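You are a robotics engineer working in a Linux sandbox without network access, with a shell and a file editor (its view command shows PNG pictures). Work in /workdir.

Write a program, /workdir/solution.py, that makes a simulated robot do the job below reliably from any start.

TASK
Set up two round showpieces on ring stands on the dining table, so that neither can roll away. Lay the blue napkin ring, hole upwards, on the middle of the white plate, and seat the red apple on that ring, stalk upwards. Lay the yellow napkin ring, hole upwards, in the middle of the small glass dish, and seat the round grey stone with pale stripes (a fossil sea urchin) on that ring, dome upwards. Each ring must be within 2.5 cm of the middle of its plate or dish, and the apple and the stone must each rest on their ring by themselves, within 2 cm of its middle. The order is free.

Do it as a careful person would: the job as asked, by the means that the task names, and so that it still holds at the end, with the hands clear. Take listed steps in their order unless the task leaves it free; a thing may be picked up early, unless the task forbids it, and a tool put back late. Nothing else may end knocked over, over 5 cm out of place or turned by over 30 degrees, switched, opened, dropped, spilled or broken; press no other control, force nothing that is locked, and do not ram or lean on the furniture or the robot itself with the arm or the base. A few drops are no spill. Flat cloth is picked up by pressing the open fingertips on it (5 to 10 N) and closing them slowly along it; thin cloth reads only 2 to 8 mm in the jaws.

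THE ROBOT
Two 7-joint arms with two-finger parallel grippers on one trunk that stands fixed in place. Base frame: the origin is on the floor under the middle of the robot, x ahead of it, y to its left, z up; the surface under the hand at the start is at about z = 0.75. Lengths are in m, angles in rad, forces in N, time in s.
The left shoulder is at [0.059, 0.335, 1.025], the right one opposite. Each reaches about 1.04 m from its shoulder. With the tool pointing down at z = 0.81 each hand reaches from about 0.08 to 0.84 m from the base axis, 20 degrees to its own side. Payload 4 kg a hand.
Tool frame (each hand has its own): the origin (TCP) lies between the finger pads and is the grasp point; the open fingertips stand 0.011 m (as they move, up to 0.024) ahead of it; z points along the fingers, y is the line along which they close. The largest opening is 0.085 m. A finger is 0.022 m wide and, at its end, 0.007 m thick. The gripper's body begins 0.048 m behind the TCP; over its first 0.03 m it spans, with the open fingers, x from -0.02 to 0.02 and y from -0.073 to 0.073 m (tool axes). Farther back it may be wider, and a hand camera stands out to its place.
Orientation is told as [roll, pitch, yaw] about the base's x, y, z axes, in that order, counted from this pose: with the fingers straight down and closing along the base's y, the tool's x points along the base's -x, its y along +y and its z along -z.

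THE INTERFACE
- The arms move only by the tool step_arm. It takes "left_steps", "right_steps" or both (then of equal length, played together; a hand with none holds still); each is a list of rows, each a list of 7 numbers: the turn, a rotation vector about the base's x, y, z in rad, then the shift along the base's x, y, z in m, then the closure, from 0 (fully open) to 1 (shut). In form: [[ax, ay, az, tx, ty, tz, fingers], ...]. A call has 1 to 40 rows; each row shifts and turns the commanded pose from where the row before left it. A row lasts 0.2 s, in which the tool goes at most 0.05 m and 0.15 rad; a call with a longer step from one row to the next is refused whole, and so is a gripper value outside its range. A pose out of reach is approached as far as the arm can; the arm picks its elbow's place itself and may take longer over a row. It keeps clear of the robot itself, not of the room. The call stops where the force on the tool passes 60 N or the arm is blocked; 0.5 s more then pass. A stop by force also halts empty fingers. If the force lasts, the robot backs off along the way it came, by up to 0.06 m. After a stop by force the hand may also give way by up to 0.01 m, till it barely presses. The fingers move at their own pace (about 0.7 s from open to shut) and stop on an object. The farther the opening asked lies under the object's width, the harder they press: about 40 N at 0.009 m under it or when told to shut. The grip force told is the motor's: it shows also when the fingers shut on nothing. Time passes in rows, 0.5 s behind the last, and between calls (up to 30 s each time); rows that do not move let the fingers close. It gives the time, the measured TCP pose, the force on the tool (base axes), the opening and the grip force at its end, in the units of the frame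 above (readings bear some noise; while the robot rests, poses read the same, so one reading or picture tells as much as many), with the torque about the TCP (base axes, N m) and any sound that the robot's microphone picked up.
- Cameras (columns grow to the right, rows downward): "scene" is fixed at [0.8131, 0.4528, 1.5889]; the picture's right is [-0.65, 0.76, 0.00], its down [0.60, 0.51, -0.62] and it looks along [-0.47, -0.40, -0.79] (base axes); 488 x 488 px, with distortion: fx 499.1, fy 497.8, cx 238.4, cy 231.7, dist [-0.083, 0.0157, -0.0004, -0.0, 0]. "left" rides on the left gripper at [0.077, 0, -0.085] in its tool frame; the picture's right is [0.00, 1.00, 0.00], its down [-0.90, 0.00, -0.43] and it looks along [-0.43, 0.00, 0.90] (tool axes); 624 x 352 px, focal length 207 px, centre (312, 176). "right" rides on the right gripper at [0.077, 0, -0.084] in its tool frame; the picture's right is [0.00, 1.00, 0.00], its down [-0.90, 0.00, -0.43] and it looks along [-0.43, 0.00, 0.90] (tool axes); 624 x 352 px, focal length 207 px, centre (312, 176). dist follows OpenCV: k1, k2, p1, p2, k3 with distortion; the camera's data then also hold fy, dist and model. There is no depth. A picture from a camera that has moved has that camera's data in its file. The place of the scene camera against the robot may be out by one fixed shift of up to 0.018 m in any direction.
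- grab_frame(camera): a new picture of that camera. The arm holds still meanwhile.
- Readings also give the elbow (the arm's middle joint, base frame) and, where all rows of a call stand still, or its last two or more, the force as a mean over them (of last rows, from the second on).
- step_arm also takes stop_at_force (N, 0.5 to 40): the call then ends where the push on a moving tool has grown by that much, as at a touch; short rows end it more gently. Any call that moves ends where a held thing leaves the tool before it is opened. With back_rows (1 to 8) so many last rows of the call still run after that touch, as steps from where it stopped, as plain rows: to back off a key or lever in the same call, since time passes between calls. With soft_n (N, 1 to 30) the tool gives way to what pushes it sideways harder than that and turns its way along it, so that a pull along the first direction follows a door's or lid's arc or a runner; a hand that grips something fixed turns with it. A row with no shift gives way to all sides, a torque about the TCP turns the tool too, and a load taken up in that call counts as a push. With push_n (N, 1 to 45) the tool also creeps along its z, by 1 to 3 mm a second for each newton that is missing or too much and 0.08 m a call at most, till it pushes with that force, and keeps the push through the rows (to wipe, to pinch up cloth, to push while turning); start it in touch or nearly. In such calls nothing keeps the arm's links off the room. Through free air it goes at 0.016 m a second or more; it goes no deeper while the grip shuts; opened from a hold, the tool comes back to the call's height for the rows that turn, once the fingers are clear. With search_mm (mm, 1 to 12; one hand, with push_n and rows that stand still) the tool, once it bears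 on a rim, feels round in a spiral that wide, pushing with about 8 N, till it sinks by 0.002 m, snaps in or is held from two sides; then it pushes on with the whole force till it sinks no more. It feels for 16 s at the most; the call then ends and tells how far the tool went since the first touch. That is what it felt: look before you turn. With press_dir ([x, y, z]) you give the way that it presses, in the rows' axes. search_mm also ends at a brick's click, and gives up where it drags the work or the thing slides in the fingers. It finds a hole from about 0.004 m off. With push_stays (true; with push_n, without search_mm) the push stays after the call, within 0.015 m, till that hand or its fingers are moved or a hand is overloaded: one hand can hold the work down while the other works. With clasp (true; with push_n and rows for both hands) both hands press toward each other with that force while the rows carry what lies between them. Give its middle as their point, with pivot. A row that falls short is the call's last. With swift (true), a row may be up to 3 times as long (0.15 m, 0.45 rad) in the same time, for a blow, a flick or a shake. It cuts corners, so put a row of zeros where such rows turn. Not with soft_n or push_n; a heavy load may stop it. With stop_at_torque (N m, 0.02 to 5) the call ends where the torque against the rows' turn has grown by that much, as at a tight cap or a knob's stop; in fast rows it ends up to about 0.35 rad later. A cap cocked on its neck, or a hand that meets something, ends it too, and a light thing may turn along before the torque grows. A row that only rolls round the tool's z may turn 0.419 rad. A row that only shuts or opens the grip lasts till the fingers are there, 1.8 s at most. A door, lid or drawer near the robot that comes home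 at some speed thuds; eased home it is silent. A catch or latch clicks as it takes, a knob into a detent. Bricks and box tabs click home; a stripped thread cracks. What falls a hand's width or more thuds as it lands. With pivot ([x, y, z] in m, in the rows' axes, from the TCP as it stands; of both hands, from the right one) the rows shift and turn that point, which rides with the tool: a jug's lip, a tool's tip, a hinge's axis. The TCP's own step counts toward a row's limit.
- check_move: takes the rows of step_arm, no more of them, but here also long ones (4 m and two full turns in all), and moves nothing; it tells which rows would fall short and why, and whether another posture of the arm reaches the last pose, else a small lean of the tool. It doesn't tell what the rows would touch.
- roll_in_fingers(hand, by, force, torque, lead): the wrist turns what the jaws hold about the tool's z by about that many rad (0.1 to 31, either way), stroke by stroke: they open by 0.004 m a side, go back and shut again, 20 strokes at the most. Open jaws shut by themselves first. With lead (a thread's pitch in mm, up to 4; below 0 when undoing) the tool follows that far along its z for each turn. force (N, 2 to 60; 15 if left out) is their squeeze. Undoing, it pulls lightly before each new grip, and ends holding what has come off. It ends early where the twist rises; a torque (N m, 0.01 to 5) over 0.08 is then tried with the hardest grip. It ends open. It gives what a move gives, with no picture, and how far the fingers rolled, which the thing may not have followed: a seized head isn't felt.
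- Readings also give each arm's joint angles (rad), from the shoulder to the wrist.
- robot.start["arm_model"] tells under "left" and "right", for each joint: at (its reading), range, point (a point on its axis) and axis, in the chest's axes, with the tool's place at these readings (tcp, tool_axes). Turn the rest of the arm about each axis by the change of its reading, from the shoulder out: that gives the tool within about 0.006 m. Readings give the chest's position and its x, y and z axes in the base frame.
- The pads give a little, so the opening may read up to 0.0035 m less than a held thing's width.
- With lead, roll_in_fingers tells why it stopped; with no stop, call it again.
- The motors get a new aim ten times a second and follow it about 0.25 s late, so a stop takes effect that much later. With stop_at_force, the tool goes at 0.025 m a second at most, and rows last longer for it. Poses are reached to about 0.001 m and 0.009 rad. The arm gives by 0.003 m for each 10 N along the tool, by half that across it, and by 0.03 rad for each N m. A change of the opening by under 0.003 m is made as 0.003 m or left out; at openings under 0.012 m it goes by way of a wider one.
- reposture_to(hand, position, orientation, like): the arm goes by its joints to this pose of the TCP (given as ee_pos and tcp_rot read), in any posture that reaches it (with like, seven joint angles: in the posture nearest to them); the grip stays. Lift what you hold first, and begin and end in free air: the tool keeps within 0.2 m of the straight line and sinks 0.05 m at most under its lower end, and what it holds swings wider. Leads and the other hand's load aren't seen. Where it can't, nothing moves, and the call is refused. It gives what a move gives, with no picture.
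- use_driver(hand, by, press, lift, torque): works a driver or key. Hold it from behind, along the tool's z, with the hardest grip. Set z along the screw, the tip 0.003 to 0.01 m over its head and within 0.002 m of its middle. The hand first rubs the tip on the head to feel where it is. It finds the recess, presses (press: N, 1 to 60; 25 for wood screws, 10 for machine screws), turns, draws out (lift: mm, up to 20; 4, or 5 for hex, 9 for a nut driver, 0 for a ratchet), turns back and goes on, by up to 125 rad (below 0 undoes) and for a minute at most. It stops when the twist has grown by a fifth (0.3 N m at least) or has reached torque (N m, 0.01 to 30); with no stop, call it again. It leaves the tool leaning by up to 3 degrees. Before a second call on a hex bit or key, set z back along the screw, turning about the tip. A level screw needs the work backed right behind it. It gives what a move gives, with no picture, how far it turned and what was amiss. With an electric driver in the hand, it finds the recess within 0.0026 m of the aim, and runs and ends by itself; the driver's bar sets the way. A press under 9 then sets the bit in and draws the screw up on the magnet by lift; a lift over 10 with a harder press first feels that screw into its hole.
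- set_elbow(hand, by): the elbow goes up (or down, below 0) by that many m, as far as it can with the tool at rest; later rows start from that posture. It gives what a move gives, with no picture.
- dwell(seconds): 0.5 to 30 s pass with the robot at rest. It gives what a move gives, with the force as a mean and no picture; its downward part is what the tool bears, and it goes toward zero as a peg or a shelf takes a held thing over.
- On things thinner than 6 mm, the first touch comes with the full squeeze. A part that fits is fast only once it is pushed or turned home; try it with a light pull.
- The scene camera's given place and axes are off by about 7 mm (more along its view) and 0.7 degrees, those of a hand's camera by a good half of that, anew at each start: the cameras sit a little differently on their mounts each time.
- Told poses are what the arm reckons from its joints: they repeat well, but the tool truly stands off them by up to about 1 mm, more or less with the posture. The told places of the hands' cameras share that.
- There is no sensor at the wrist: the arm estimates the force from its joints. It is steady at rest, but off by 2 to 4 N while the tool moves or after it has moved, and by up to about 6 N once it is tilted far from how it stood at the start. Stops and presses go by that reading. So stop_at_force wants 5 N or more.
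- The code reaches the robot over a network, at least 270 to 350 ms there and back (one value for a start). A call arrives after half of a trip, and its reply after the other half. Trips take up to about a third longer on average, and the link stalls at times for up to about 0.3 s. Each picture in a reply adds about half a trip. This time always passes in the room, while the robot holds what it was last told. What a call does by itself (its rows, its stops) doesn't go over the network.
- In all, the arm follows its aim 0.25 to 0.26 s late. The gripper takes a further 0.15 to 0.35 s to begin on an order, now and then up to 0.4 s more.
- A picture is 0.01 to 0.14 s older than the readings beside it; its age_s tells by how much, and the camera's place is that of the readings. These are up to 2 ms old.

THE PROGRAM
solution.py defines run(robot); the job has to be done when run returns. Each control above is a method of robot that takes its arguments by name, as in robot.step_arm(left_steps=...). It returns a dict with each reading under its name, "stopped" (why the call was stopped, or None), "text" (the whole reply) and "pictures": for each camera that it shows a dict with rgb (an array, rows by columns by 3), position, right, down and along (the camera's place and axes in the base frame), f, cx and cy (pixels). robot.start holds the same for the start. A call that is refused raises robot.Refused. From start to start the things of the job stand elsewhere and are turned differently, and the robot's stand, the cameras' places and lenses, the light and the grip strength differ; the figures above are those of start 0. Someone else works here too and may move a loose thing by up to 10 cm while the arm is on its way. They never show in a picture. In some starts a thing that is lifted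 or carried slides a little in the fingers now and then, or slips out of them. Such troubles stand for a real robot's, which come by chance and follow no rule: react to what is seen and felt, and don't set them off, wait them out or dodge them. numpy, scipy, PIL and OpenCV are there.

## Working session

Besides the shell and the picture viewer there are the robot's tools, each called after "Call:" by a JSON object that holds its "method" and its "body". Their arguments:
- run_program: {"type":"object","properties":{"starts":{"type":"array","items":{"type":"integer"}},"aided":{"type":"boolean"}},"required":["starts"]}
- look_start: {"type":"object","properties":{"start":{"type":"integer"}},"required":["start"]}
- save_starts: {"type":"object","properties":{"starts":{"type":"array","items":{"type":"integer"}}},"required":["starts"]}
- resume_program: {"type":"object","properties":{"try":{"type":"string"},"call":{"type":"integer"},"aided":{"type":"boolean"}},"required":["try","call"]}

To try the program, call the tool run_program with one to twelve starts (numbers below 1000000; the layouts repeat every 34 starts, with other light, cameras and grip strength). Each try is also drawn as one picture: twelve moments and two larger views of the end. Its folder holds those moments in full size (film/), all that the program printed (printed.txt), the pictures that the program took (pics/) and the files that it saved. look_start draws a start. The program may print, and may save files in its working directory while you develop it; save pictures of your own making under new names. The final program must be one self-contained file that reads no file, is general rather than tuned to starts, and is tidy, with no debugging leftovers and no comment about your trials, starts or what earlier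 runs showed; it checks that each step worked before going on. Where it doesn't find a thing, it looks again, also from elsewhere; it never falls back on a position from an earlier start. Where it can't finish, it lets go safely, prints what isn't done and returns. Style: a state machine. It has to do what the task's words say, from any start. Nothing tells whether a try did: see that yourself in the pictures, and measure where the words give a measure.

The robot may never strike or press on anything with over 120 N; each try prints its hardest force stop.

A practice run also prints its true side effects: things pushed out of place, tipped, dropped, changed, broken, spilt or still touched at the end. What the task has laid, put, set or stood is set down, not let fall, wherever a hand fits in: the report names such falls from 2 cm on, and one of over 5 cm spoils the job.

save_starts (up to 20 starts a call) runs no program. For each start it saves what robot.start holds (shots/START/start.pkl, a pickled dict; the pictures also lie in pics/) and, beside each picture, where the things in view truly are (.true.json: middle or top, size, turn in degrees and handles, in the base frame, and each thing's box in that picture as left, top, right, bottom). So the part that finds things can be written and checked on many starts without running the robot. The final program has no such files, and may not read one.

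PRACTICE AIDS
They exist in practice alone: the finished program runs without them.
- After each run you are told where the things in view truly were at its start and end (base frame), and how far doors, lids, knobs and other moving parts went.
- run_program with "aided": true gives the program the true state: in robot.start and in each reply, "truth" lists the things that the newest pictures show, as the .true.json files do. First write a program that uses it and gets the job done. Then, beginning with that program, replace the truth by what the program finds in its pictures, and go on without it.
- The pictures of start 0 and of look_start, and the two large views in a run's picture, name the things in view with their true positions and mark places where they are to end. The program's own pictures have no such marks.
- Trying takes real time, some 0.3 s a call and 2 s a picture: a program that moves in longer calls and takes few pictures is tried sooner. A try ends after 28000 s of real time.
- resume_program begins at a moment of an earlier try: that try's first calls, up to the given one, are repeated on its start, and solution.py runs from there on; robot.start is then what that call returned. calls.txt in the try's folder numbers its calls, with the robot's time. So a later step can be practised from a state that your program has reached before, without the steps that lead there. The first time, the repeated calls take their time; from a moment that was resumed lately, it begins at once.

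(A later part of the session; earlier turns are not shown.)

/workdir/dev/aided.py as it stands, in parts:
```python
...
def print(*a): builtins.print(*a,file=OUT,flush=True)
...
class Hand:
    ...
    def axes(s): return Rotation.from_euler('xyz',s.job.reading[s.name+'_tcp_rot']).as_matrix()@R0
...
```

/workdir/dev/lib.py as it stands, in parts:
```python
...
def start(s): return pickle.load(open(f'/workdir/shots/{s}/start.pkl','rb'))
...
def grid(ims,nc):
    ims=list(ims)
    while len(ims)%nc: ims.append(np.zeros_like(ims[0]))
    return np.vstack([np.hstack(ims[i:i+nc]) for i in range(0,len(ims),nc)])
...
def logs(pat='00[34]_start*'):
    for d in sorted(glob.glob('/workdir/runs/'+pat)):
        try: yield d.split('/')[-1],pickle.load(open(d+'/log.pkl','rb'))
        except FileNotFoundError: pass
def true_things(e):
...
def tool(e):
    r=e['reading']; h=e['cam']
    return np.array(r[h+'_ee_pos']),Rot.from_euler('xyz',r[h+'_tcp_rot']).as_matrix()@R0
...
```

```bash
cd /workdir; python3 -c "
import sys; sys.path.insert(0,'dev')
from lib import *
s=start(0); print({k:(v if k not in('pictures','arm_model','text','truth') else '...') for k,v in s.items()})
print(s['arm_model']['left']); print({k:v for k,v in s['pictures']['scene'].items() if k!='rgb'}); print({k:v for k,v in s['pictures']['left'].items() if k!='rgb'})
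print(s['text'])
for n,L in logs('004_start5'):
    print([ (e['tag'],e['cam']) for e in L])
    print(L[5]['truth'])
"; cat runs/004_start5/out.txt | cut -c1-220 | head -70; cat dev/showlog.py
```

```text
{'stopped': None, 'text': '...', 'time_s': 0.0, 'left_ee_pos': [0.4994, 0.2139, 1.0454], 'left_tcp_rot': [0.0, 0.002, 0.004], 'left_contact_force': [0.0, 0.0, 0.0], 'left_moment': [0.0, 0.0, 0.0], 'left_gripper_width': 0.0851, 'left_gripper_force': 0.0, 'left_joint angles': [-0.211, 0.452, -0.737, 1.4, 0.302, 1.405, 2.615], 'left_elbow': [0.2342, 0.3749, 1.405], 'right_ee_pos': [0.4387, -0.138, 1.0782], 'right_tcp_rot': [0.0, 0.0, 0.002], 'right_contact_force': [0.0, 0.0, 0.0], 'right_moment': [0.0, 0.0, 0.0], 'right_gripper_width': 0.0851, 'right_gripper_force': 0.0, 'right_joint angles': [-0.017, 0.347, -0.7, 1.417, 0.222, 1.456, 2.464], 'right_elbow': [0.1991, -0.339, 1.4221], 'chest position': [0.0001, -0.0001, 1.0248], 'chest axes': [[1.0, 0.0004, 0.0], [-0.0004, 1.0, 0.0], [0.0, 0.0, 1.0]], 'pictures': '...', 'arm_model': '...'}
{'at': [-0.21153, 0.45204, -0.73705, 1.39958, 0.30194, 1.40551, 2.61433], 'range': [[-3.05433, 3.05433], [-2.19911, 2.19911], [-3.05433, 3.05433], [0.03491, 2.53073], [-3.05433, 3.05433], [-2.04204, 2.04204], [-3.05433, 3.05433]], 'point': [[0.06, 0.33, -0.1284], [0.0589, 0.3353, 0.0], [0.1474, 0.3608, 0.1892], [0.2345, 0.3746, 0.3804], [0.4096, 0.2662, 0.3477], [0.4999, 0.2138, 0.3302], [0.4997, 0.2136, 0.1628]], 'axis': [[0.0, 0.0, -1.0], [-0.2099, 0.9777, 0.0], [0.4271, 0.0917, 0.8995], [0.4356, 0.8509, -0.2936], [0.8535, -0.4941, -0.1655], [0.5009, 0.8655, -0.0004], [-0.0011, 0.0002, -1.0]], 'slides': [False, False, False, False, False, False, False], 'tcp': [0.4995, 0.2137, 0.0207], 'tool_axes': [[-1.0, -0.0026, 0.0011], [-0.0026, 1.0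, 0.0002], [-0.0011, 0.0002, -1.0]]}
{'position': array([0.8131, 0.4528, 1.5889]), 'right': array([-0.6471,  0.7624,  0.    ]), 'down': array([ 0.5997,  0.509 , -0.6175]), 'along': array([-0.4708, -0.3996, -0.7866]), 'f': 499.1, 'cx': 238.4, 'cy': 231.7, 'fy': 497.8, 'dist': array([-0.083 ,  0.0157, -0.0004, -0.    ,  0.    ]), 'model': 'radial', 'age_s': 0.035}
{'position': array([0.4227, 0.2148, 1.1312]), 'right': array([-3.1e-03,  1.0e+00, -6.0e-04]), 'down': array([0.9034, 0.003 , 0.4288]), 'along': array([ 4.288e-01,  7.000e-04, -9.034e-01]), 'f': 206.8, 'cx': 312.0, 'cy': 176.0, 'age_s': 0.025}
time_s: 0.0
left_ee_pos: [0.4994, 0.2139, 1.0454]
left_tcp_rot: [0.0, 0.002, 0.004]
left_contact_force: [0.0, 0.0, 0.0]
left_moment: [0.0, 0.0, 0.0]
left_gripper_width: 0.0851
left_gripper_force: 0.0
left_joint angles: [-0.211, 0.452, -0.737, 1.4, 0.302, 1.405, 2.615]
left_elbow: [0.2342, 0.3749, 1.405]
right_ee_pos: [0.4387, -0.138, 1.0782]
right_tcp_rot: [0.0, 0.0, 0.002]
right_contact_force: [0.0, 0.0, 0.0]
right_moment: [0.0, 0.0, 0.0]
right_gripper_width: 0.0851
right_gripper_force: 0.0
right_joint angles: [-0.017, 0.347, -0.7, 1.417, 0.222, 1.456, 2.464]
right_elbow: [0.1991, -0.339, 1.4221]
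chest position: [0.0001, -0.0001, 1.0248]
chest axes: [[1.0, 0.0004, 0.0], [-0.0004, 1.0, 0.0], [0.0, 0.0, 1.0]]
[('start', 'scene'), ('start', 'left'), ('start', 'right'), ('survey', 'scene'), ('survey', 'left'), ('survey', 'right'), ('blue hover', 'right'), ('blue near', 'right'), ('blue at', 'right'), ('blue lifted', 'right'), ('blue short', 'right'), ('blue over', 'right'), ('blue low', 'right'), ('blue touch', 'right'), ('blue after', 'right'), ('park', 'scene'), ('park', 'right'), ('apple hover', 'left'), ('apple near', 'left'), ('apple at', 'left'), ('apple lifted', 'left'), ('apple short', 'left'), ('apple over', 'left'), ('apple low', 'left'), ('apple touch', 'left'), ('apple after', 'left'), ('apple done', 'scene'), ('yellow hover', 'left'), ('yellow near', 'left'), ('yellow at', 'left'), ('yellow lifted', 'left'), ('yellow short', 'left'), ('yellow over', 'left'), ('yellow low', 'left'), ('yellow touch', 'left'), ('yellow after', 'left'), ('stone hover', 'left'), ('stone near', 'left'), ('stone at', 'left'), ('stone lifted', 'left'), ('stone short', 'left'), ('stone over', 'left'), ('stone low', 'left'), ('stone touch', 'left'), ('stone after', 'left'), ('end', 'scene'), ('end', 'left'), ('end', 'right')]
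[{'name': 'napkin ring', 'centre': [0.5, -0.3, 0.763], 'size': [0.046, 0.046, 0.026], 'yaw': 90.0, 'tilt': 0, 'foot_top_z': [0.75, 0.776]}, {'name': 'table plate', 'top': [0.505, -0.01, 0.755], 'size': [0.111, 0.111], 'yaw': 90.0}, {'name': 'apple', 'centre': [0.69, 0.13, 0.787], 'size': [0.075, 0.075, 0.065], 'yaw': 90.0, 'tilt': 0, 'foot_top_z': [0.754, 0.819]}, {'name': 'napkin ring', 'centre': [0.572, 0.223, 0.763], 'size': [0.046, 0.046, 0.026], 'yaw': 178.0, 'tilt': 0, 'foot_top_z': [0.75, 0.776]}, {'name': 'table dish', 'top': [0.69, 0.13, 0.754], 'size': [0.055, 0.055], 'yaw': 90.0}, {'name': 'fossil sea urchin', 'centre': [0.72, -0.02, 0.763], 'size': [0.042, 0.042, 0.027], 'yaw': 90.0, 'tilt': 0, 'foot_top_z': [0.75, 0.777]}, {'name': 'chequered mug', 'centre': [0.606, -0.177, 0.8], 'size': [0.125, 0.086, 0.1], 'yaw': -70.0, 'tilt': 0, 'foot_top_z': [0.75, 0.85], 'handles': [[0.625, -0.229, 0.807]]}, {'name': 'napkin ring', 'centre': [0.65, -0.35, 0.763], 'size': [0.046, 0.046, 0.026], 'yaw': 90.0, 'tilt': 0, 'foot_top_z': [0.75, 0.776]}, {'name': 'glass dish', 'centre': [0.69, 0.13, 0.766], 'size': [0.12, 0.117, 0.032], 'yaw': 90.0, 'tilt': 0, 'foot_top_z': [0.75, 0.782]}, {'name': 'dinner plate', 'centre': [0.505, -0.01, 0.761], 'size': [0.23, 0.23, 0.022], 'yaw': 90.0, 'tilt': 0, 'foot_top_z': [0.75, 0.772]}]
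left 5.7 to [0.55 0.25 1.  ] err [-0.3 -1.1  0.9] rot 0.006 F [-0.8, -0.5, -0.6] w 0.0852 0.2 None []
right 11.6 to [ 0.55 -0.25  1.  ] err [ 0.5 -1.   1.1] rot 0.003 F [-0.4, 0.8, 0.1] w 0.0852 0.2 None []
-- blue lean 14.999999999999998
right 14.2 to [ 0.55 -0.25  1.  ] err [ 0.4 -1.   0.9] rot 0.005 F [-0.2, 0.6, -0.7] w 0.0852 0.1 None []
right 16.0 to [ 0.4959 -0.3003  0.9   ] err [-0.1 -0.4  0.8] rot 0.003 F [-0.4, 2.7, 0.8] w 0.0751 0.1 None []
hover sees [0. 0. 0.]
right 17.9 to [ 0.4959 -0.3003  0.8332] err [ 0.3 -0.9 -0.3] rot 0.002 F [-0.5, 0.6, 1.2] w 0.0751 0.1 None []
right 21.7 to [ 0.4959 -0.3003  0.7782] err [ 0.4 -0.8  0.3] rot 0.002 F [0.0, 1.7, 0.3] w 0.0751 0.1 None []
before [ 0.5   -0.3    0.763] [ 0.5   -0.3    0.763]
right 24.4 to [ 0.4959 -0.3003  0.7782] err [ 0.5 -0.9  0.5] rot 0.003 F [0.1, 1.6, 0.7] w 0.0456 41.0 None []
right 26.0 to [ 0.4959 -0.3003  0.8282] err [ 0.2 -1.   1.1] rot 0.003 F [0.6, 0.3, 0.4] w 0.0456 41.1 None []
in hand [-0.0005 -0.      0.0168] expected [-0.      0.      0.0158] 0
right 27.7 to [ 0.4959 -0.3003  0.8443] err [-0.2 -1.   0.6] rot 0.003 F [-1.6, 1.4, 0.3] w 0.0456 40.8 None []
right 30.4 to [ 0.4695 -0.0357  0.8443] err [ 1. -1. -0.] rot 0.004 F [-0.7, 0.6, 0.6] w 0.0456 41.0 None []
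right 32.2 to [ 0.5019 -0.0123  0.8443] err [ 0.7 -0.   0.1] rot 0.003 F [-0.7, 0.3, 0.5] w 0.0456 40.3 None []
in hand [-0.0014  0.0004  0.0156] 0
right 34.4 to [ 0.5026 -0.0113  0.7984] err [ 0.1 -0.7  0. ] rot 0.002 F [0.1, 1.3, -0.2] w 0.0456 40.8 None []
right 39.1 to [ 0.5026 -0.0113  0.7714] err [ 0.3 -0.9 12.5] rot 0.004 F [0.6, -0.4, 2.2] w 0.0456 40.7 stopped in row 17 (right hand): the force on the tool changed by as much as was asked; the commanded pose now lies o
touch 0.0005001825046506703
[ 0.506 -0.01   0.768] 0
right 41.1 to [ 0.5026 -0.0113  0.7839] err [ 0.3 -0.9 -0.1] rot 0.003 F [0.2, -0.5, 1.6] w 0.0643 0.1 None []
right 42.6 to [ 0.5026 -0.0113  0.8039] err [ 0.7 -0.2  0.1] rot 0.003 F [1.2, 1.3, 1.0] w 0.0643 0.0 None []
right 44.0 to [ 0.5026 -0.0113  0.89  ] err [ 0.  -1.   0.5] rot 0.003 F [1.0, 0.4, 0.0] w 0.0643 0.1 None []
placed [ 0.506 -0.01   0.768] 0 [ 0.505 -0.01   0.761]
right 45.8 to [ 0.5026 -0.0113  0.92  ] err [ 1.2 -0.5  0.4] rot 0.003 F [-0.5, 1.5, 0.0] w 0.0852 0.1 None []
right 48.4 to [ 0.55 -0.25  1.  ] err [ 0.9 -0.5  0.9] rot 0.006 F [0.5, 2.9, -0.5] w 0.0852 0.1 None []
-- apple lean 14.999999999999998
left 50.5 to [0.55 0.25 1.  ] err [-0.5 -1.4  0.9] rot 0.006 F [-0.6, -0.3, -0.4] w 0.0852 0.1 None []
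left 52.7 to [0.6893 0.1302 0.9   ] err [-0.1 -1.4  1. ] rot 0.005 F [-2.4, 0.6, 0.4] w 0.0852 0.1 None []
hover sees [0. 0. 0.]
left 54.5 to [0.6893 0.1302 0.8483] err [-0.9 -1.   0.8] rot 0.004 F [-1.1, -1.2, -0.1] w 0.0852 0.1 None []
left 58.2 to [0.6893 0.1302 0.7933] err [ 0.  -1.5  0.1] rot 0.005 F [-1.3, 0.4, 0.2] w 0.0852 0.0 None []
before [0.69  0.13  0.787] [0.69  0.13  0.787]
left 60.2 to [0.6893 0.1302 0.7933] err [-0.3 -1.   0.9] rot 0.005 F [-1.9, 0.5, 0.7] w 0.0708 32.6 None []
left 61.9 to [0.6893 0.1302 0.8433] err [-0.8 -0.9  1. ] rot 0.005 F [0.4, -0.1, -2.8] w 0.0708 39.8 None []
in hand [-0.0013  0.0011  0.0082] expected [-0.0009  0.      0.0062] 0
left 63.6 to [0.6893 0.1302 0.8818] err [-0.4 -1.   0.5] rot 0.005 F [-0.2, 0.0, -3.6] w 0.0708 38.9 None []
left 66.3 to [0.4743 0.0159 0.8818] err [-0.4 -1.2  1.1] rot 0.007 F [-1.1, -0.2, -2.5] w 0.0708 39.1 None []
left 68.0 to [ 0.506  -0.0086  0.8818] err [-1.1 -1.6  0.4] rot 0.004 F [-1.2, -0.1, -2.0] w 0.0708 39.1 None []
in hand [-0.0022 -0.0002  0.0079] 2
left 70.2 to [ 0.5059 -0.0102  0.8367] err [-0.6 -0.8  1. ] rot 0.005 F [-0.8, 0.3, -1.5] w 0.0708 39.4 None []
left 75.6 to [ 0.5059 -0.0102  0.8097] err [-0.4 -1.3 12.3] rot 0.011 F [-0.4, -1.1, 1.1] w 0.0708 39.8 stopped in row 20 (left hand): the force on the tool changed by as much as was asked; the commanded pose now lies on
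touch 0.00030067924229582044
[ 0.506 -0.012  0.814] 2
left 77.7 to [ 0.5059 -0.0102  0.822 ] err [-0.4 -1.3  0.1] rot 0.005 F [-0.4, 0.8, 0.9] w 0.0848 0.0 None []
left 79.2 to [ 0.5059 -0.0102  0.842 ] err [-0.8 -1.   0.3] rot 0.005 F [0.0, 1.2, -0.8] w 0.0848 0.0 None []
left 80.4 to [ 0.5059 -0.0102  0.89  ] err [-0.7 -0.8  0.5] rot 0.004 F [-1.4, -1.4, -1.3] w 0.0848 0.0 None []
placed [ 0.505 -0.012  0.814] 0 [ 0.506 -0.01   0.768]
-- yellow lean 14.999999999999998
left 82.5 to [ 0.5059 -0.0102  0.9   ] err [-1.5 -0.8  0.1] rot 0.004 F [-0.9, -0.3, -2.1] w 0.0848 0.1 None []
left 85.1 to [0.568  0.2239 0.9   ] err [-0.2 -1.3  0.2] rot 0.006 F [-0.9, -0.3, -0.9] w 0.0748 0.0 None []
hover sees [0. 0. 0.]
left 87.1 to [0.568  0.2239 0.8332] err [-0.8 -1.6  0.1] rot 0.005 F [-1.3, 0.5, 0.0] w 0.0748 0.2 None []
left 90.9 to [0.568  0.2239 0.7782] err [-0.9 -0.9 -0.1] rot 0.005 F [-0.3, 0.1, 0.1] w 0.0748 0.2 None []
before [0.572 0.223 0.763] [0.572 0.223 0.763]
left 93.5 to [0.568  0.2239 0.7782] err [-1.  -0.8  0.2] rot 0.005 F [-0.4, 0.3, 0.5] w 0.0449 40.5 None []
left 95.2 to [0.568  0.2239 0.8282] err [-1.  -1.   0.1] rot 0.005 F [-1.9, -0.3, -2.1] w 0.0449 40.8 None []
in hand [0.0011 0.0007 0.0162] expected [-0.     -0.      0.0158] 0
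left 96.8 to [0.568  0.2239 0.8423] err [-1.3 -1.  -0.6] rot 0.005 F [-1.1, -0.7, -2.0] w 0.0449 40.6 None []
left 98.4 to [0.6472 0.1447 0.8423] err [-0.3 -1.2 -1.1] rot 0.010 F [-1.4, 0.2, -0.2] w 0.0449 40.5 None []
left 100.2 to [0.6852 0.1323 0.8423] err [-1.2 -1.1 -0.8] rot 0.010 F [-0.4, -0.1, -0.3] w 0.0449 40.6 None []
in hand [0.0012 0.0006 0.0164] 0
left 102.1 to [0.685  0.1322 0.7975] err [-0.8 -0.9  0.1] rot 0.010 F [0.4, 1.6, 0.0] w 0.0449 40.8 None []
left 107.2 to [0.685  0.1322 0.7705] err [-0.7 -1.1 11.9] rot 0.010 F [-0.4, 0.4, 1.4] w 0.0449 41.7 stopped in row 19 (left hand): the force on the tool changed by as much as was asked; the commanded pose now lies on th
touch -0.00010275412470084344
[0.689 0.129 0.767] 0
left 109.3 to [0.685  0.1322 0.7824] err [-0.7 -1.1  0. ] rot 0.010 F [-0.5, 0.5, 1.1] w 0.0648 0.0 None []
left 110.8 to [0.685  0.1322 0.8024] err [-0.8 -1.2 -0.1] rot 0.010 F [-0.2, 0.2, -0.2] w 0.0648 0.0 None []
left 112.2 to [0.685  0.1322 0.89  ] err [-0.8 -0.5  0.4] rot 0.010 F [-0.3, 0.0, -0.7] w 0.0648 0.0 None []
placed [0.688 0.128 0.767] 0 [0.689 0.129 0.766]
import sys; sys.path.insert(0,'/workdir/dev')
from lib import *
L=pickle.load(open(sys.argv[1]+'/log.pkl','rb'))
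pat=sys.argv[2].split(',')
ims=[]
for e in L:
    if e['cam']!='scene' and any(p in e['tag'] for p in pat):
        im=e['pic']['rgb'][...,::-1].copy(); cv2.putText(im,e['tag'],(5,20),0,0.6,(0,255,0),2); ims.append(cv2.resize(im,None,fx=.75,fy=.75,interpolation=cv2.INTER_AREA))
cv2.imwrite('/workdir/dev/m1.png',grid(ims,4))
```

View /workdir/start0/pics/000_scene.png

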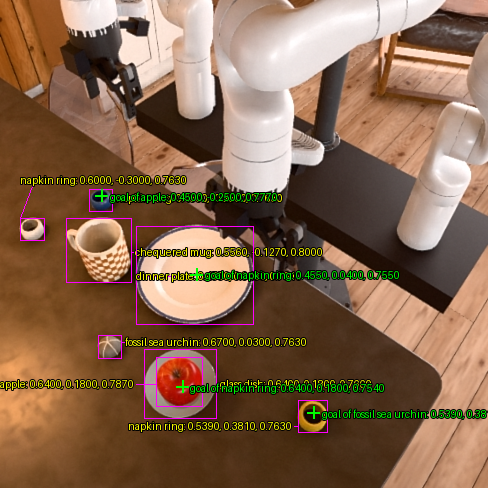

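```bash
cd /workdir; python3 dev/showlog.py runs/004_start5 "survey,hover,near, at,short,over,after,end" ; python3 -c "
import cv2; im=cv2.imread('/workdir/dev/m1.png'); print(im.shape)"
```

```text
(1848, 1872, 3)
```

View /workdir/dev/m1.png

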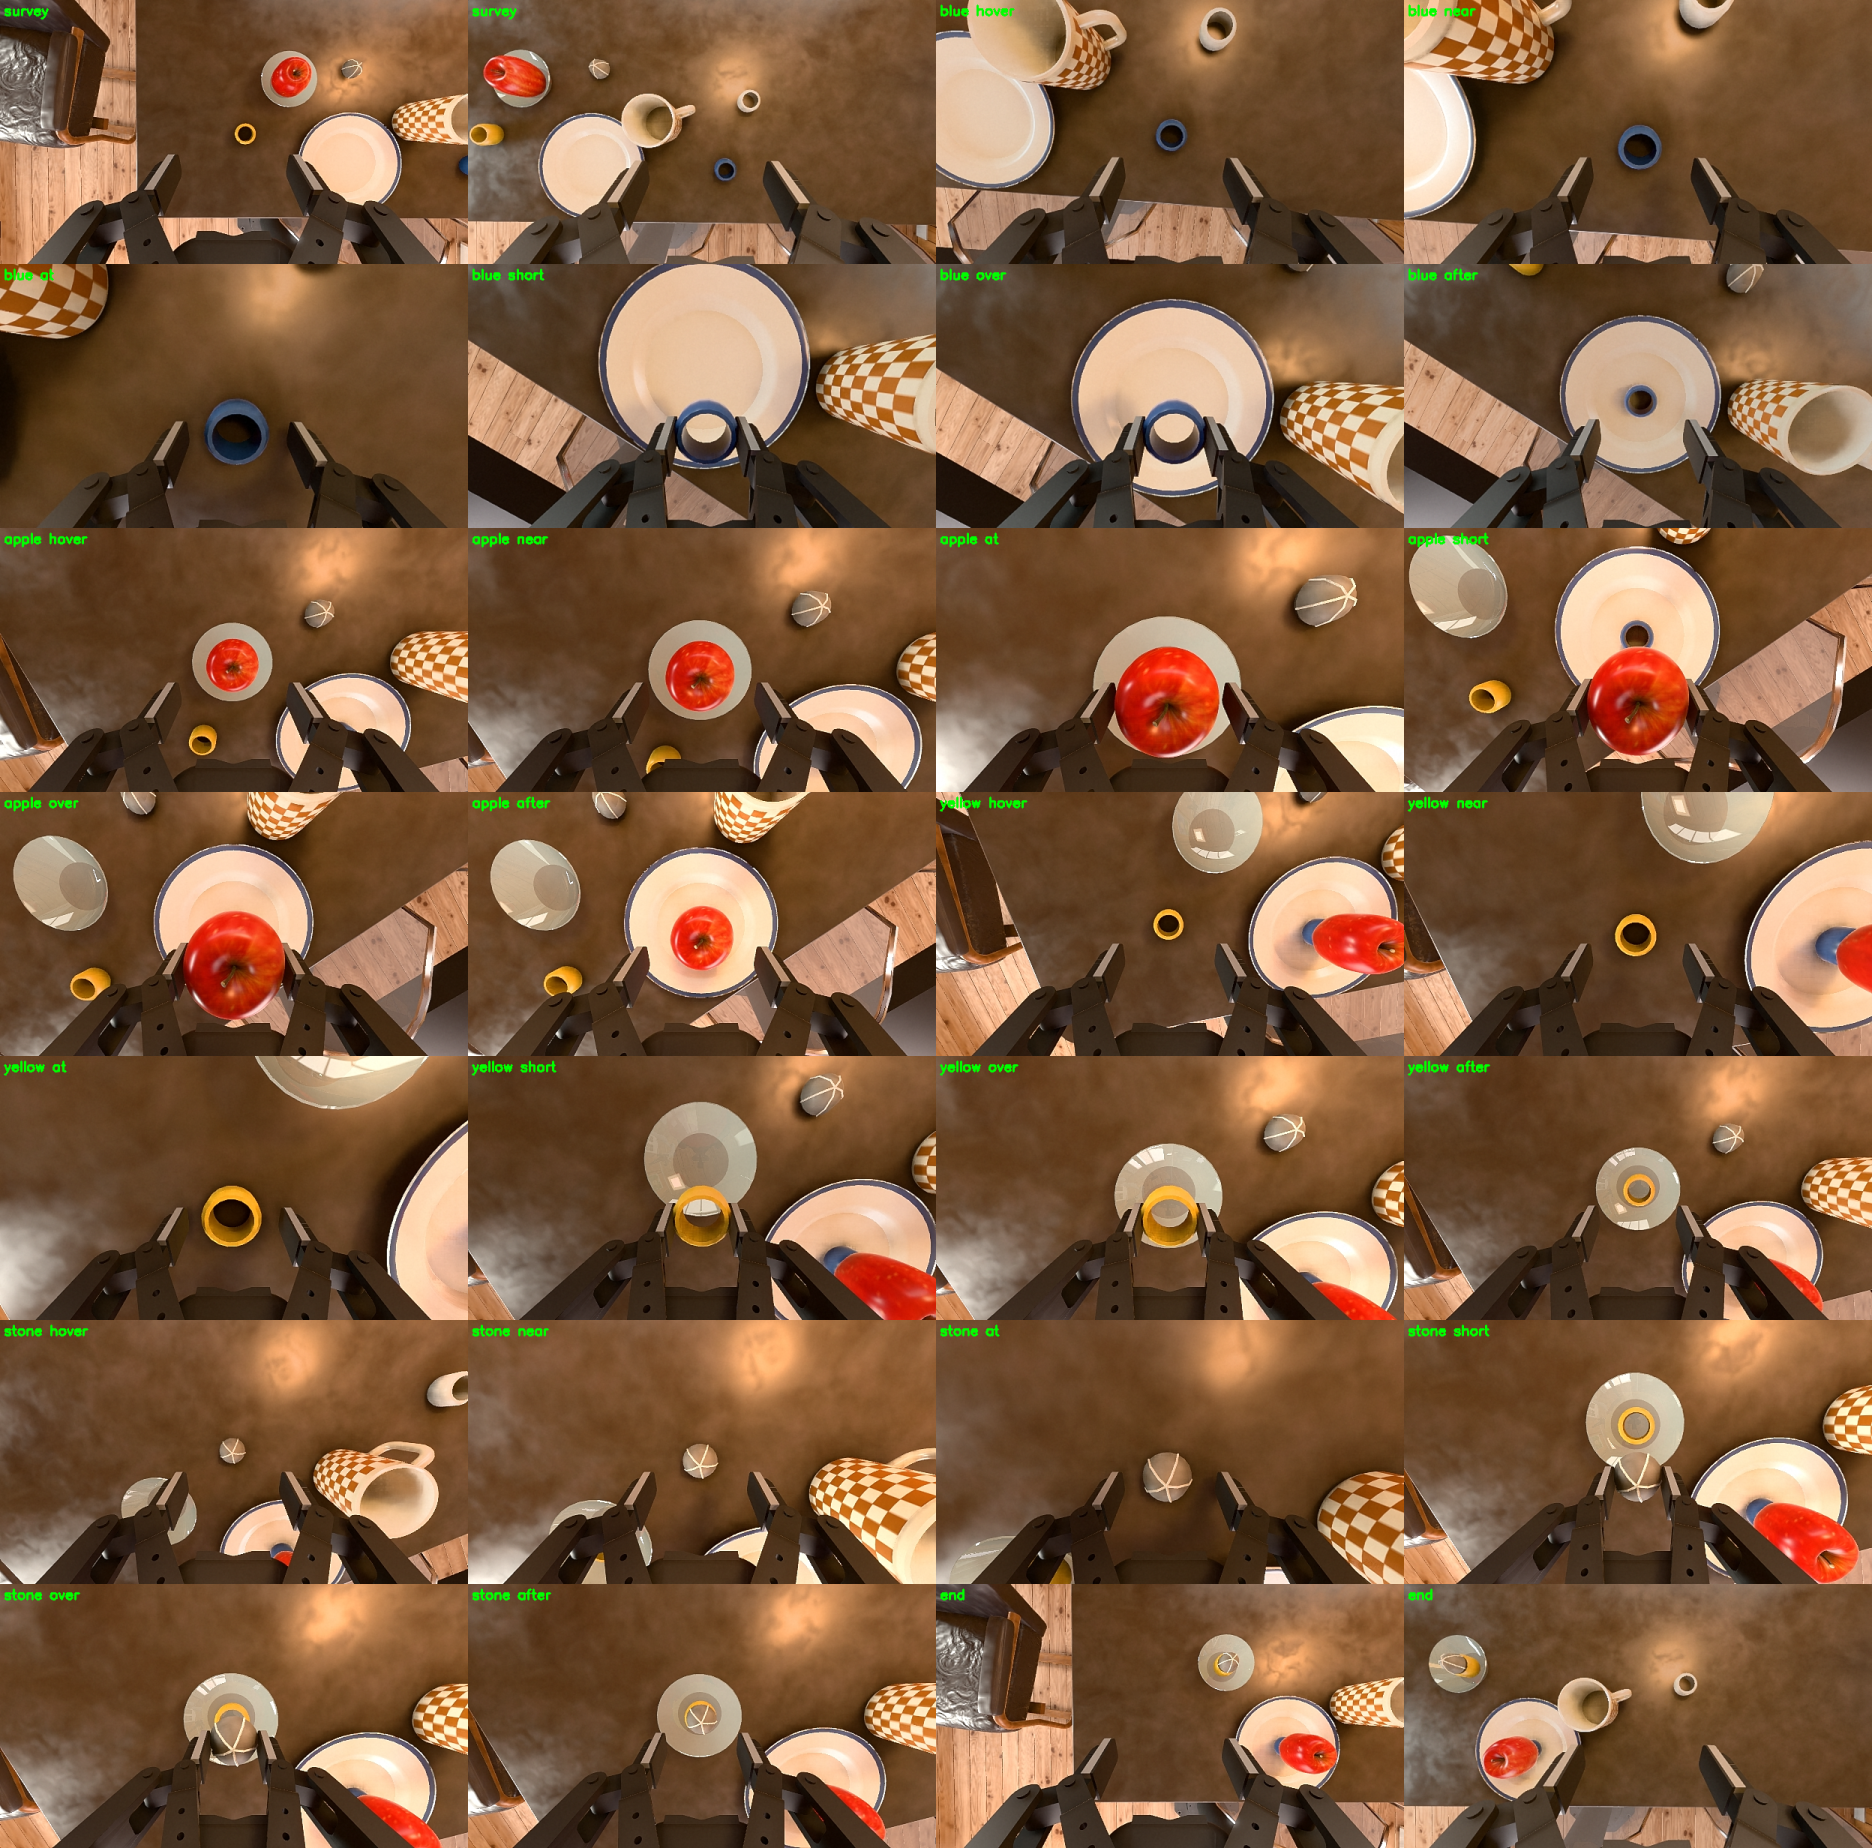

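```bash
mkdir -p /workdir/src; cd /workdir; cat > src/p1_vision.py <<'EOF'
"""Seat an apple and a fossil sea urchin on napkin rings, on a plate and in a dish.

Every thing on the table is a solid of revolution that is found by fitting its
outline to a picture. A state machine picks the next errand from what was last
seen, carries it out with one hand, and looks again before it goes on.
"""
from collections import Counter
from dataclasses import dataclass, replace
from enum import Enum, auto

import cv2
import numpy as np
from scipy.spatial.transform import Rotation

UP = np.array([0.0, 0.0, 1.0])
TABLE = 0.75
AREA = np.array([[0.22, -0.70], [1.00, 0.70]])  # corners of the area that is searched


# ---------------------------------------------------------------- geometry

def mm(*values):
    return np.array(values, float) / 1000


def unit(v):
    return v / np.maximum(np.linalg.norm(v, axis=-1, keepdims=True), 1e-9)


def level(heading):
    return np.stack([np.cos(heading), np.sin(heading), np.zeros_like(heading)], -1)


def turns(count):
    return np.linspace(0, 2 * np.pi, count, endpoint=False)


def lattice(*axes):
    return np.stack(np.meshgrid(*axes, indexing="ij"), -1).reshape(-1, len(axes))


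def ramp(value, low, high):
    return np.clip((value - low) / (high - low), 0, 1)


def gap(a, b):
    """Distance between two points as seen from above."""
    return np.linalg.norm((a - b)[..., :2], axis=-1)


def tilt(axis):
    return np.arccos(np.clip(axis[..., 2], -1, 1))


def lathe(profile, axis=UP, count=60):
    """Points of a (radius, height) profile turned about an axis."""
    first = unit(np.cross(axis, [0.6, 0.8, 0.01]))
    spokes = level(turns(count))[:, :2] @ np.array([first, np.cross(axis, first)])
    return (profile[:, :1, None] * spokes + profile[:, 1:, None] * axis).reshape(-1, 3)


# ---------------------------------------------------------------- the things

@dataclass(frozen=True, eq=False)
class Shape:
    """A solid of revolution, as (radius, height) pairs about its middle."""
    body: np.ndarray
    colour: str
    circles: tuple = ()     # further edges that show from above

    @property
    def radius(self):
        return self.body[:, 0].max()

    @property
    def half_height(self):
        return -self.body[:, 1].min()


RING_BODY = mm((20.5, -13), (22, -9), (23, -3), (23, 3), (22, 9), (20.5, 13))
RING_HOLE = (mm((16.3, 13)),)
SHAPES = {
    "plate": Shape(mm((55, -11), (108, 7)), "pale", (mm((116, 8.5)),)),
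    "apple": Shape(mm((20, -32.5), (29, -28), (34, -17), (36.5, -3), (36.5, 6), (34.5, 17),
                      (28, 28), (20, 32.5)), "red"),
    "dish": Shape(mm((28, -16), (60, 16)), "pale"),
    "mug": Shape(mm((42, -50), (43, 50)), "pale", (mm((43, 50)),)),
    "blue ring": Shape(RING_BODY, "blue", RING_HOLE),
    "yellow ring": Shape(RING_BODY, "yellow", RING_HOLE),
    "white ring": Shape(RING_BODY, "pale", RING_HOLE),
    "stone": Shape(mm((15, -13.5), (19.5, -11), (20.8, -6), (19.6, 0), (16.3, 6), (11, 11),
                      (4, 13.5)), "striped"),
}
STONE_DOME = mm((17.5, 4.5), (14.5, 8), (11, 11), (8, 12.5))


@dataclass(frozen=True, eq=False)
class Sighting:
    centre: np.ndarray
    axis: np.ndarray
    score: float = 0.0
    distance: float = 0.0   # from the camera that saw it


# ---------------------------------------------------------------- pictures

def sample(image, pixels):
    """Values of an image at sub-pixel places; zero outside it."""
    where = np.asarray(pixels, np.float32).reshape(-1, pixels.shape[-2], 2)
    values = cv2.remap(image, where, None, cv2.INTER_LINEAR)
    return values.reshape(pixels.shape[:-1] + image.shape[2:])


class View:
    """One picture with its camera, its edges and its colour classes."""

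    def __init__(self, picture, position=None, axes=None):
        self.position = picture["position"] if position is None else position
        self.axes = self.told_axes(picture) if axes is None else axes
        self.lens = np.array([[picture["f"], 0, picture["cx"] - 0.5],
                              [0, picture.get("fy", picture["f"]), picture["cy"] - 0.5],
                              [0, 0, 1]])
        rgb = np.ascontiguousarray(picture["rgb"])
        if "dist" in picture:
            rgb = cv2.undistort(rgb, self.lens, np.array(picture["dist"], float))
        smooth = cv2.GaussianBlur(rgb.astype(np.float32), (0, 0), 0.7)

        r, g, b = cv2.split(smooth)
        mean = (r + g + b) / 3 + 20
        self.shade = np.log(g + b + 20)
        self.colours = {
            "red": ramp((r - 2 * g + b) / mean, 0.35, 0.7),
            "yellow": ramp(1.5 * g - 0.5 * r - b, 25, 50),
            "blue": ramp((b - r) / mean, -0.15, 0.05),
            "pale": ramp(b, 70, 130),
            "striped": self.shade,
        }

        r, g, b = cv2.split(16 * np.sqrt(smooth))
        tones = cv2.merge([(r + g + b) / 3, 1.2 * (r - g), 0.7 * (r + g) - 1.4 * b])
        gx = cv2.Scharr(tones, cv2.CV_32F, 1, 0, scale=1 / 32)
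        gy = cv2.Scharr(tones, cv2.CV_32F, 0, 1, scale=1 / 32)
        self.slopes = cv2.merge([(gx * gx - gy * gy).sum(2), 2 * (gx * gy).sum(2)])

        self.clear = np.zeros(rgb.shape[:2], np.float32)    # 1 where nothing is in the way
        self.clear[2:-2, 2:-2] = 1

    @staticmethod
    def told_axes(picture):
        columns = np.column_stack([picture["right"], picture["down"], picture["along"]])
        return Rotation.from_matrix(columns).as_matrix()

    def project(self, points):
        q = (points - self.position) @ (self.axes @ self.lens.T)
        return np.clip(q[..., :2] / np.maximum(q[..., 2:], 1e-3), -1e4, 1e4)

    def edge(self, pixels, normals):
        """How well an edge with these normals shows at the pixels, from 0 to 1."""
        u, v = normals.T
        slopes = sample(self.slopes, pixels)
        power = slopes[..., 0] * (u * u - v * v) + slopes[..., 1] * 2 * u * v
        strength = np.sqrt(np.maximum(power, 0))
        return strength / (strength + 10)

    def contour(self, offsets, centre, count):
        """Evenly spread points of a solid's outline, and their outward normals in the picture."""
        pixels = self.project(centre + offsets)
        hull = cv2.convexHull(pixels.astype(np.float32), returnPoints=False).ravel()
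        hull = np.append(hull, hull[0])
        run = np.append(0, np.cumsum(np.linalg.norm(np.diff(pixels[hull], axis=0), axis=1)))
        stops = np.linspace(0, run[-1], count, endpoint=False)
        points = np.column_stack([np.interp(stops, run, part) for part in offsets[hull].T])
        pixels = self.project(centre + points)
        along = unit(np.roll(pixels, -1, 0) - np.roll(pixels, 1, 0))
        return points, along[:, ::-1] * [1, -1]

    def without(self, solids):
        """The mask of clear pixels with the outlines of these point sets taken out."""
        clear = self.clear.copy()
        for points in solids:
            if np.all((points - self.position) @ self.axes[:, 2] > 0.005):
                hull = cv2.convexHull(np.round(self.project(points)).astype(np.int32))
                cv2.fillConvexPoly(clear, hull, 0)
                cv2.polylines(clear, [hull], True, 0, 3)
        return clear

    def from_above(self, image, height, cell):
        """The image laid on a level plane; columns run along x and rows along y."""
        corner = np.append(AREA[0], height) - self.position
        warp = self.lens @ self.axes.T @ np.column_stack([[cell, 0, 0], [0, cell, 0], corner])
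        size = tuple(int(n) for n in (AREA[1] - AREA[0]) / cell)
        return cv2.warpPerspective(image, warp, size, flags=cv2.INTER_LINEAR | cv2.WARP_INVERSE_MAP)


class Finder:
    """Looks for one thing in one view."""

    def __init__(self, view, name, clear):
        self.view, self.name, self.clear = view, name, clear
        self.shape = SHAPES[name]
        self.colour = view.colours[self.shape.colour]

    def showing(self, centre, axis=UP):
        """The share of the thing's outline that is in plain view."""
        if (centre - self.view.position) @ self.view.axes[:, 2] < 0.05:
            return 0.0
        points, _ = self.view.contour(lathe(self.shape.body, axis), centre, 48)
        return sample(self.clear, self.view.project(centre + points)).mean()

    def mean(self, values, pixels):
        """The mean over the pixels in view; less where under half of them are."""
        weight = sample(self.clear, pixels)
        return (values * weight).sum(-1) / np.maximum(weight.sum(-1), 0.5 * weight.shape[-1])

    def scores(self, centres, axis):
        """How well the thing would explain the picture at each of these neighbouring places."""
        view, middle = self.view, centres.mean(0)
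        edges = []
        for profile in (*self.shape.circles, self.shape.body):
            points, normals = view.contour(lathe(profile, axis), middle, 56)
            pixels = view.project(centres[:, None] + points)
            edges.append(self.mean(view.edge(pixels, normals), pixels))
        if self.shape.colour == "striped":
            look = self.stripes(centres, axis)
        else:
            size = view.lens[0, 0] * min(self.shape.radius, 0.035) / np.linalg.norm(middle - view.position)
            step = normals * max(1.5, 0.12 * size)
            look = self.mean(sample(self.colour, pixels - step) - sample(self.colour, pixels + step), pixels)
        self.parts = np.mean(edges, 0), look
        return np.sqrt(np.mean(edges, 0) * np.maximum(look, 0.01))

    def stripes(self, centres, axis):
        """How clearly five pale stripes run down from the top of a dome."""
        pixels = self.view.project(centres[:, None] + lathe(STONE_DOME, axis))
        shade = sample(self.view.shade, pixels).reshape(len(centres), len(STONE_DOME), -1)
        rise = shade - np.maximum(np.roll(shade, 4, -1), np.roll(shade, -4, -1))
        rise = np.tanh(rise / 0.15) * sample(self.clear, pixels).reshape(shade.shape)
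        return rise.reshape(len(centres), len(STONE_DOME) * 5, -1).mean(1).max(-1)

    def fit(self, centre, axis, span, depth=0.0):
        """The best place within `span` sideways and `depth` along the line of sight."""
        ray = unit(centre - self.view.position)
        moves = np.array([[span, 0, 0], [0, span, 0], depth * ray])
        for count in (11, 5, 5):
            steps = np.linspace(-1, 1, count)
            centres = centre + lattice(steps, steps, np.linspace(-1, 1, 5) if depth else [0]) @ moves
            scores = self.scores(centres, axis)
            centre = centres[np.argmax(scores)]
            moves *= np.array([2 / (count - 1), 2 / (count - 1), 0.5])[:, None]
        return Sighting(centre, axis, scores.max(), np.linalg.norm(centre - self.view.position))

    def candidates(self, count=4):
        """Places where a patch of the thing's colour and size stands out from its surroundings."""
        height, cell = TABLE + self.shape.half_height + 0.005, self.shape.radius / 14
        clear = self.view.from_above(self.clear, height, cell)
        patch = self.view.from_above(self.colour, height, cell)
        if self.shape.colour == "striped":
            patch = ramp(cv2.morphologyEx(patch, cv2.MORPH_TOPHAT, np.ones((5, 5))), 0.05, 0.3)
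        radii = np.hypot(*np.mgrid[-22:23, -22:23])
        means = []
        for part in (radii <= 14, (radii > 16) & (radii <= 22)):
            kernel = np.float32(part / part.sum())
            means.append(cv2.filter2D(patch * clear, -1, kernel) / np.maximum(cv2.filter2D(clear, -1, kernel), 0.5))
        contrast = means[0] - means[1]
        rows, columns = np.nonzero((contrast >= cv2.dilate(contrast, np.ones((15, 15)))) & (contrast > 0.08))
        best = np.argsort(-contrast[rows, columns])[:count]
        return [np.append(AREA[0] + cell * np.array([columns[i], rows[i]]), height) for i in best]
EOF
cat > src/p2_hand.py <<'EOF'


# ---------------------------------------------------------------- the hands

OPEN = 0.085
# Edges of an open finger that its own camera sees, in the tool frame.
FINGER_EDGES = mm(((11, 50, -25), (11, 50, 7)), ((11, 44.1, -25), (11, 44.1, 7)),
                  ((11, 45, -27), (11, 49, -27)), ((11, 45, 8.5), (11, 49, 8.5)),
                  ((-11, 43, -22), (-11, 43, 6)), ((-9, 43, 10), (9, 43, 10)),
                  ((11, 36.7, -41), (11, 26.7, -53)), ((11, 7, -49.5), (11, 14, -49.5)))
MIRROR = np.array([1, -1, 1])


def tool_axes(heading, lean):
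    """Fingers down and leaning towards the heading, with the camera on that side."""
    ahead = level(heading)
    x = np.cos(lean) * ahead + np.sin(lean) * UP
    z = np.sin(lean) * ahead - np.cos(lean) * UP
    return np.column_stack([x, np.cross(z, x), z])


def fingertip(width):
    """How far the fingertips stand ahead of the TCP at an opening."""
    return np.interp(width, mm(16, 42.5, 60, 77, 85), mm(24.1, 22.2, 19.1, 14.3, 11))


def finger_parts(width):
    """Convex point sets of the pads, their links and the palm, in the tool frame."""
    inner, tip = width / 2, fingertip(width)
    pad = lattice(mm(-11, 11), inner + mm(0, 7.5), tip + mm(0, -19, -38))
    knuckle = lattice(mm(-14, 14), inner + mm(-3, 0, 19), tip + mm(-38, -48))
    root = lattice(mm(-19, 19), [0.012, inner + 0.031], mm(-62, -75))
    palm = lattice(mm(-19, 19), mm(-30, 0, 30), mm(-48, -70))
    link = np.vstack([knuckle, root])
    return [pad, pad * MIRROR, link, link * MIRROR, palm]


def camera_shift(shots):
    """Where a hand's camera truly sits against its told place, from how it sees the open fingers."""
    edges = np.concatenate([FINGER_EDGES, FINGER_EDGES * MIRROR])
    lines = [np.linspace(a, b, max(4, int(np.linalg.norm(b - a) / 0.003))) for a, b in edges]
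    points = np.vstack(lines)
    tangents = np.vstack([np.gradient(line, axis=0) for line in lines])
    shift, span = np.zeros(3), mm(12, 12, 20)
    for count in (21, 9, 9):
        shifts = shift + lattice(*[np.linspace(-1, 1, count)] * 3) * span
        score = 0
        for view in shots:
            along = unit(view.project(points + tangents) - view.project(points))
            pixels = view.project(points - (shifts @ view.axes.T)[:, None])
            score = score + view.edge(pixels, along[:, ::-1] * [1, -1]).mean(1)
        shift, span = shifts[np.argmax(score)], span * 3 / (count - 1)
    return shots[0].axes @ shift
EOF
cat > dev/mk.py <<'EOF'
import glob,sys,types
def source(): return ''.join(open(f).read() for f in sorted(glob.glob('/workdir/src/p*.py')))
def module():
    m=types.ModuleType('sol'); sys.modules['sol']=m; exec(compile(source(),'sol','exec'),m.__dict__); return m
EOF
cat > dev/data.py <<'EOF'
import sys,os; sys.path.insert(0,'/workdir/dev')
from lib import *; import mk
S=mk.module()
np.set_printoptions(suppress=True,linewidth=200,precision=4)
NAME={'blue':'blue ring','yellow':'yellow ring','white':'white ring'}
def mounts(name,L):
    f='/workdir/runs/%s/mount.pkl'%name
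    if os.path.exists(f): return pickle.load(open(f,'rb'))
    M={}
    for h in('left','right'):
        es=[e for e in L if e['tag'] in('start','survey') and e['cam']==h]
        t,R=tool(es[0]); p=es[0]['pic']; o=R.T@(p['position']-t); A=R.T@S.View.told_axes(p)
        M[h]=(o+S.camera_shift([S.View(e['pic'],o,A) for e in es]),A)
    pickle.dump(M,open(f,'wb')); return M
def view(e,M):
    if e['cam']=='scene': return S.View(e['pic'])
    t,R=tool(e); o,A=M[e['cam']]; v=S.View(e['pic'],t+R@o,R@A)
    v.clear=v.without([t+p@R.T for p in S.finger_parts(e['reading'][e['cam']+'_gripper_width'])])
    return v
def shots(pat='00[34]_start*',keep=lambda e:True):
    for name,L in logs(pat):
        M=mounts(name,L)
        for e in L:
            if keep(e): yield name,e,view(e,M),{NAME.get(k,k):c for k,c in true_things(e).items()}
EOF
cat > dev/t_mask.py <<'EOF'
from data import *
ims=[]
for n,e,v,T in shots('004_start[25]',lambda e:e['tag'] in('survey','blue at','blue short','apple short','stone over','stone after') and e['cam']!='scene'):
    im=e['pic']['rgb'][...,::-1].copy()
    cs,_=cv2.findContours(np.uint8(v.clear),cv2.RETR_LIST,cv2.CHAIN_APPROX_NONE); cv2.drawContours(im,cs,-1,(0,255,0),1)
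    for k,c in T.items():
        if (c-v.position)@v.axes[:,2]<0.06: continue
        for pr in (S.SHAPES[k].body,*S.SHAPES[k].circles):
            p,nn=v.contour(S.lathe(pr),c,30)
            for u,m in zip(v.project(p+c),nn): cv2.line(im,tuple(np.int32(np.round(u))),tuple(np.int32(np.round(u+3*m))),(255,255,0),1)
    ims.append(im)
cv2.imwrite('/workdir/dev/m1.png',grid(ims[:9],3))
EOF
cd dev; time python3 t_mask.py
```

```text
real	0m1.199s
user	0m1.096s
sys	0m0.247s
```

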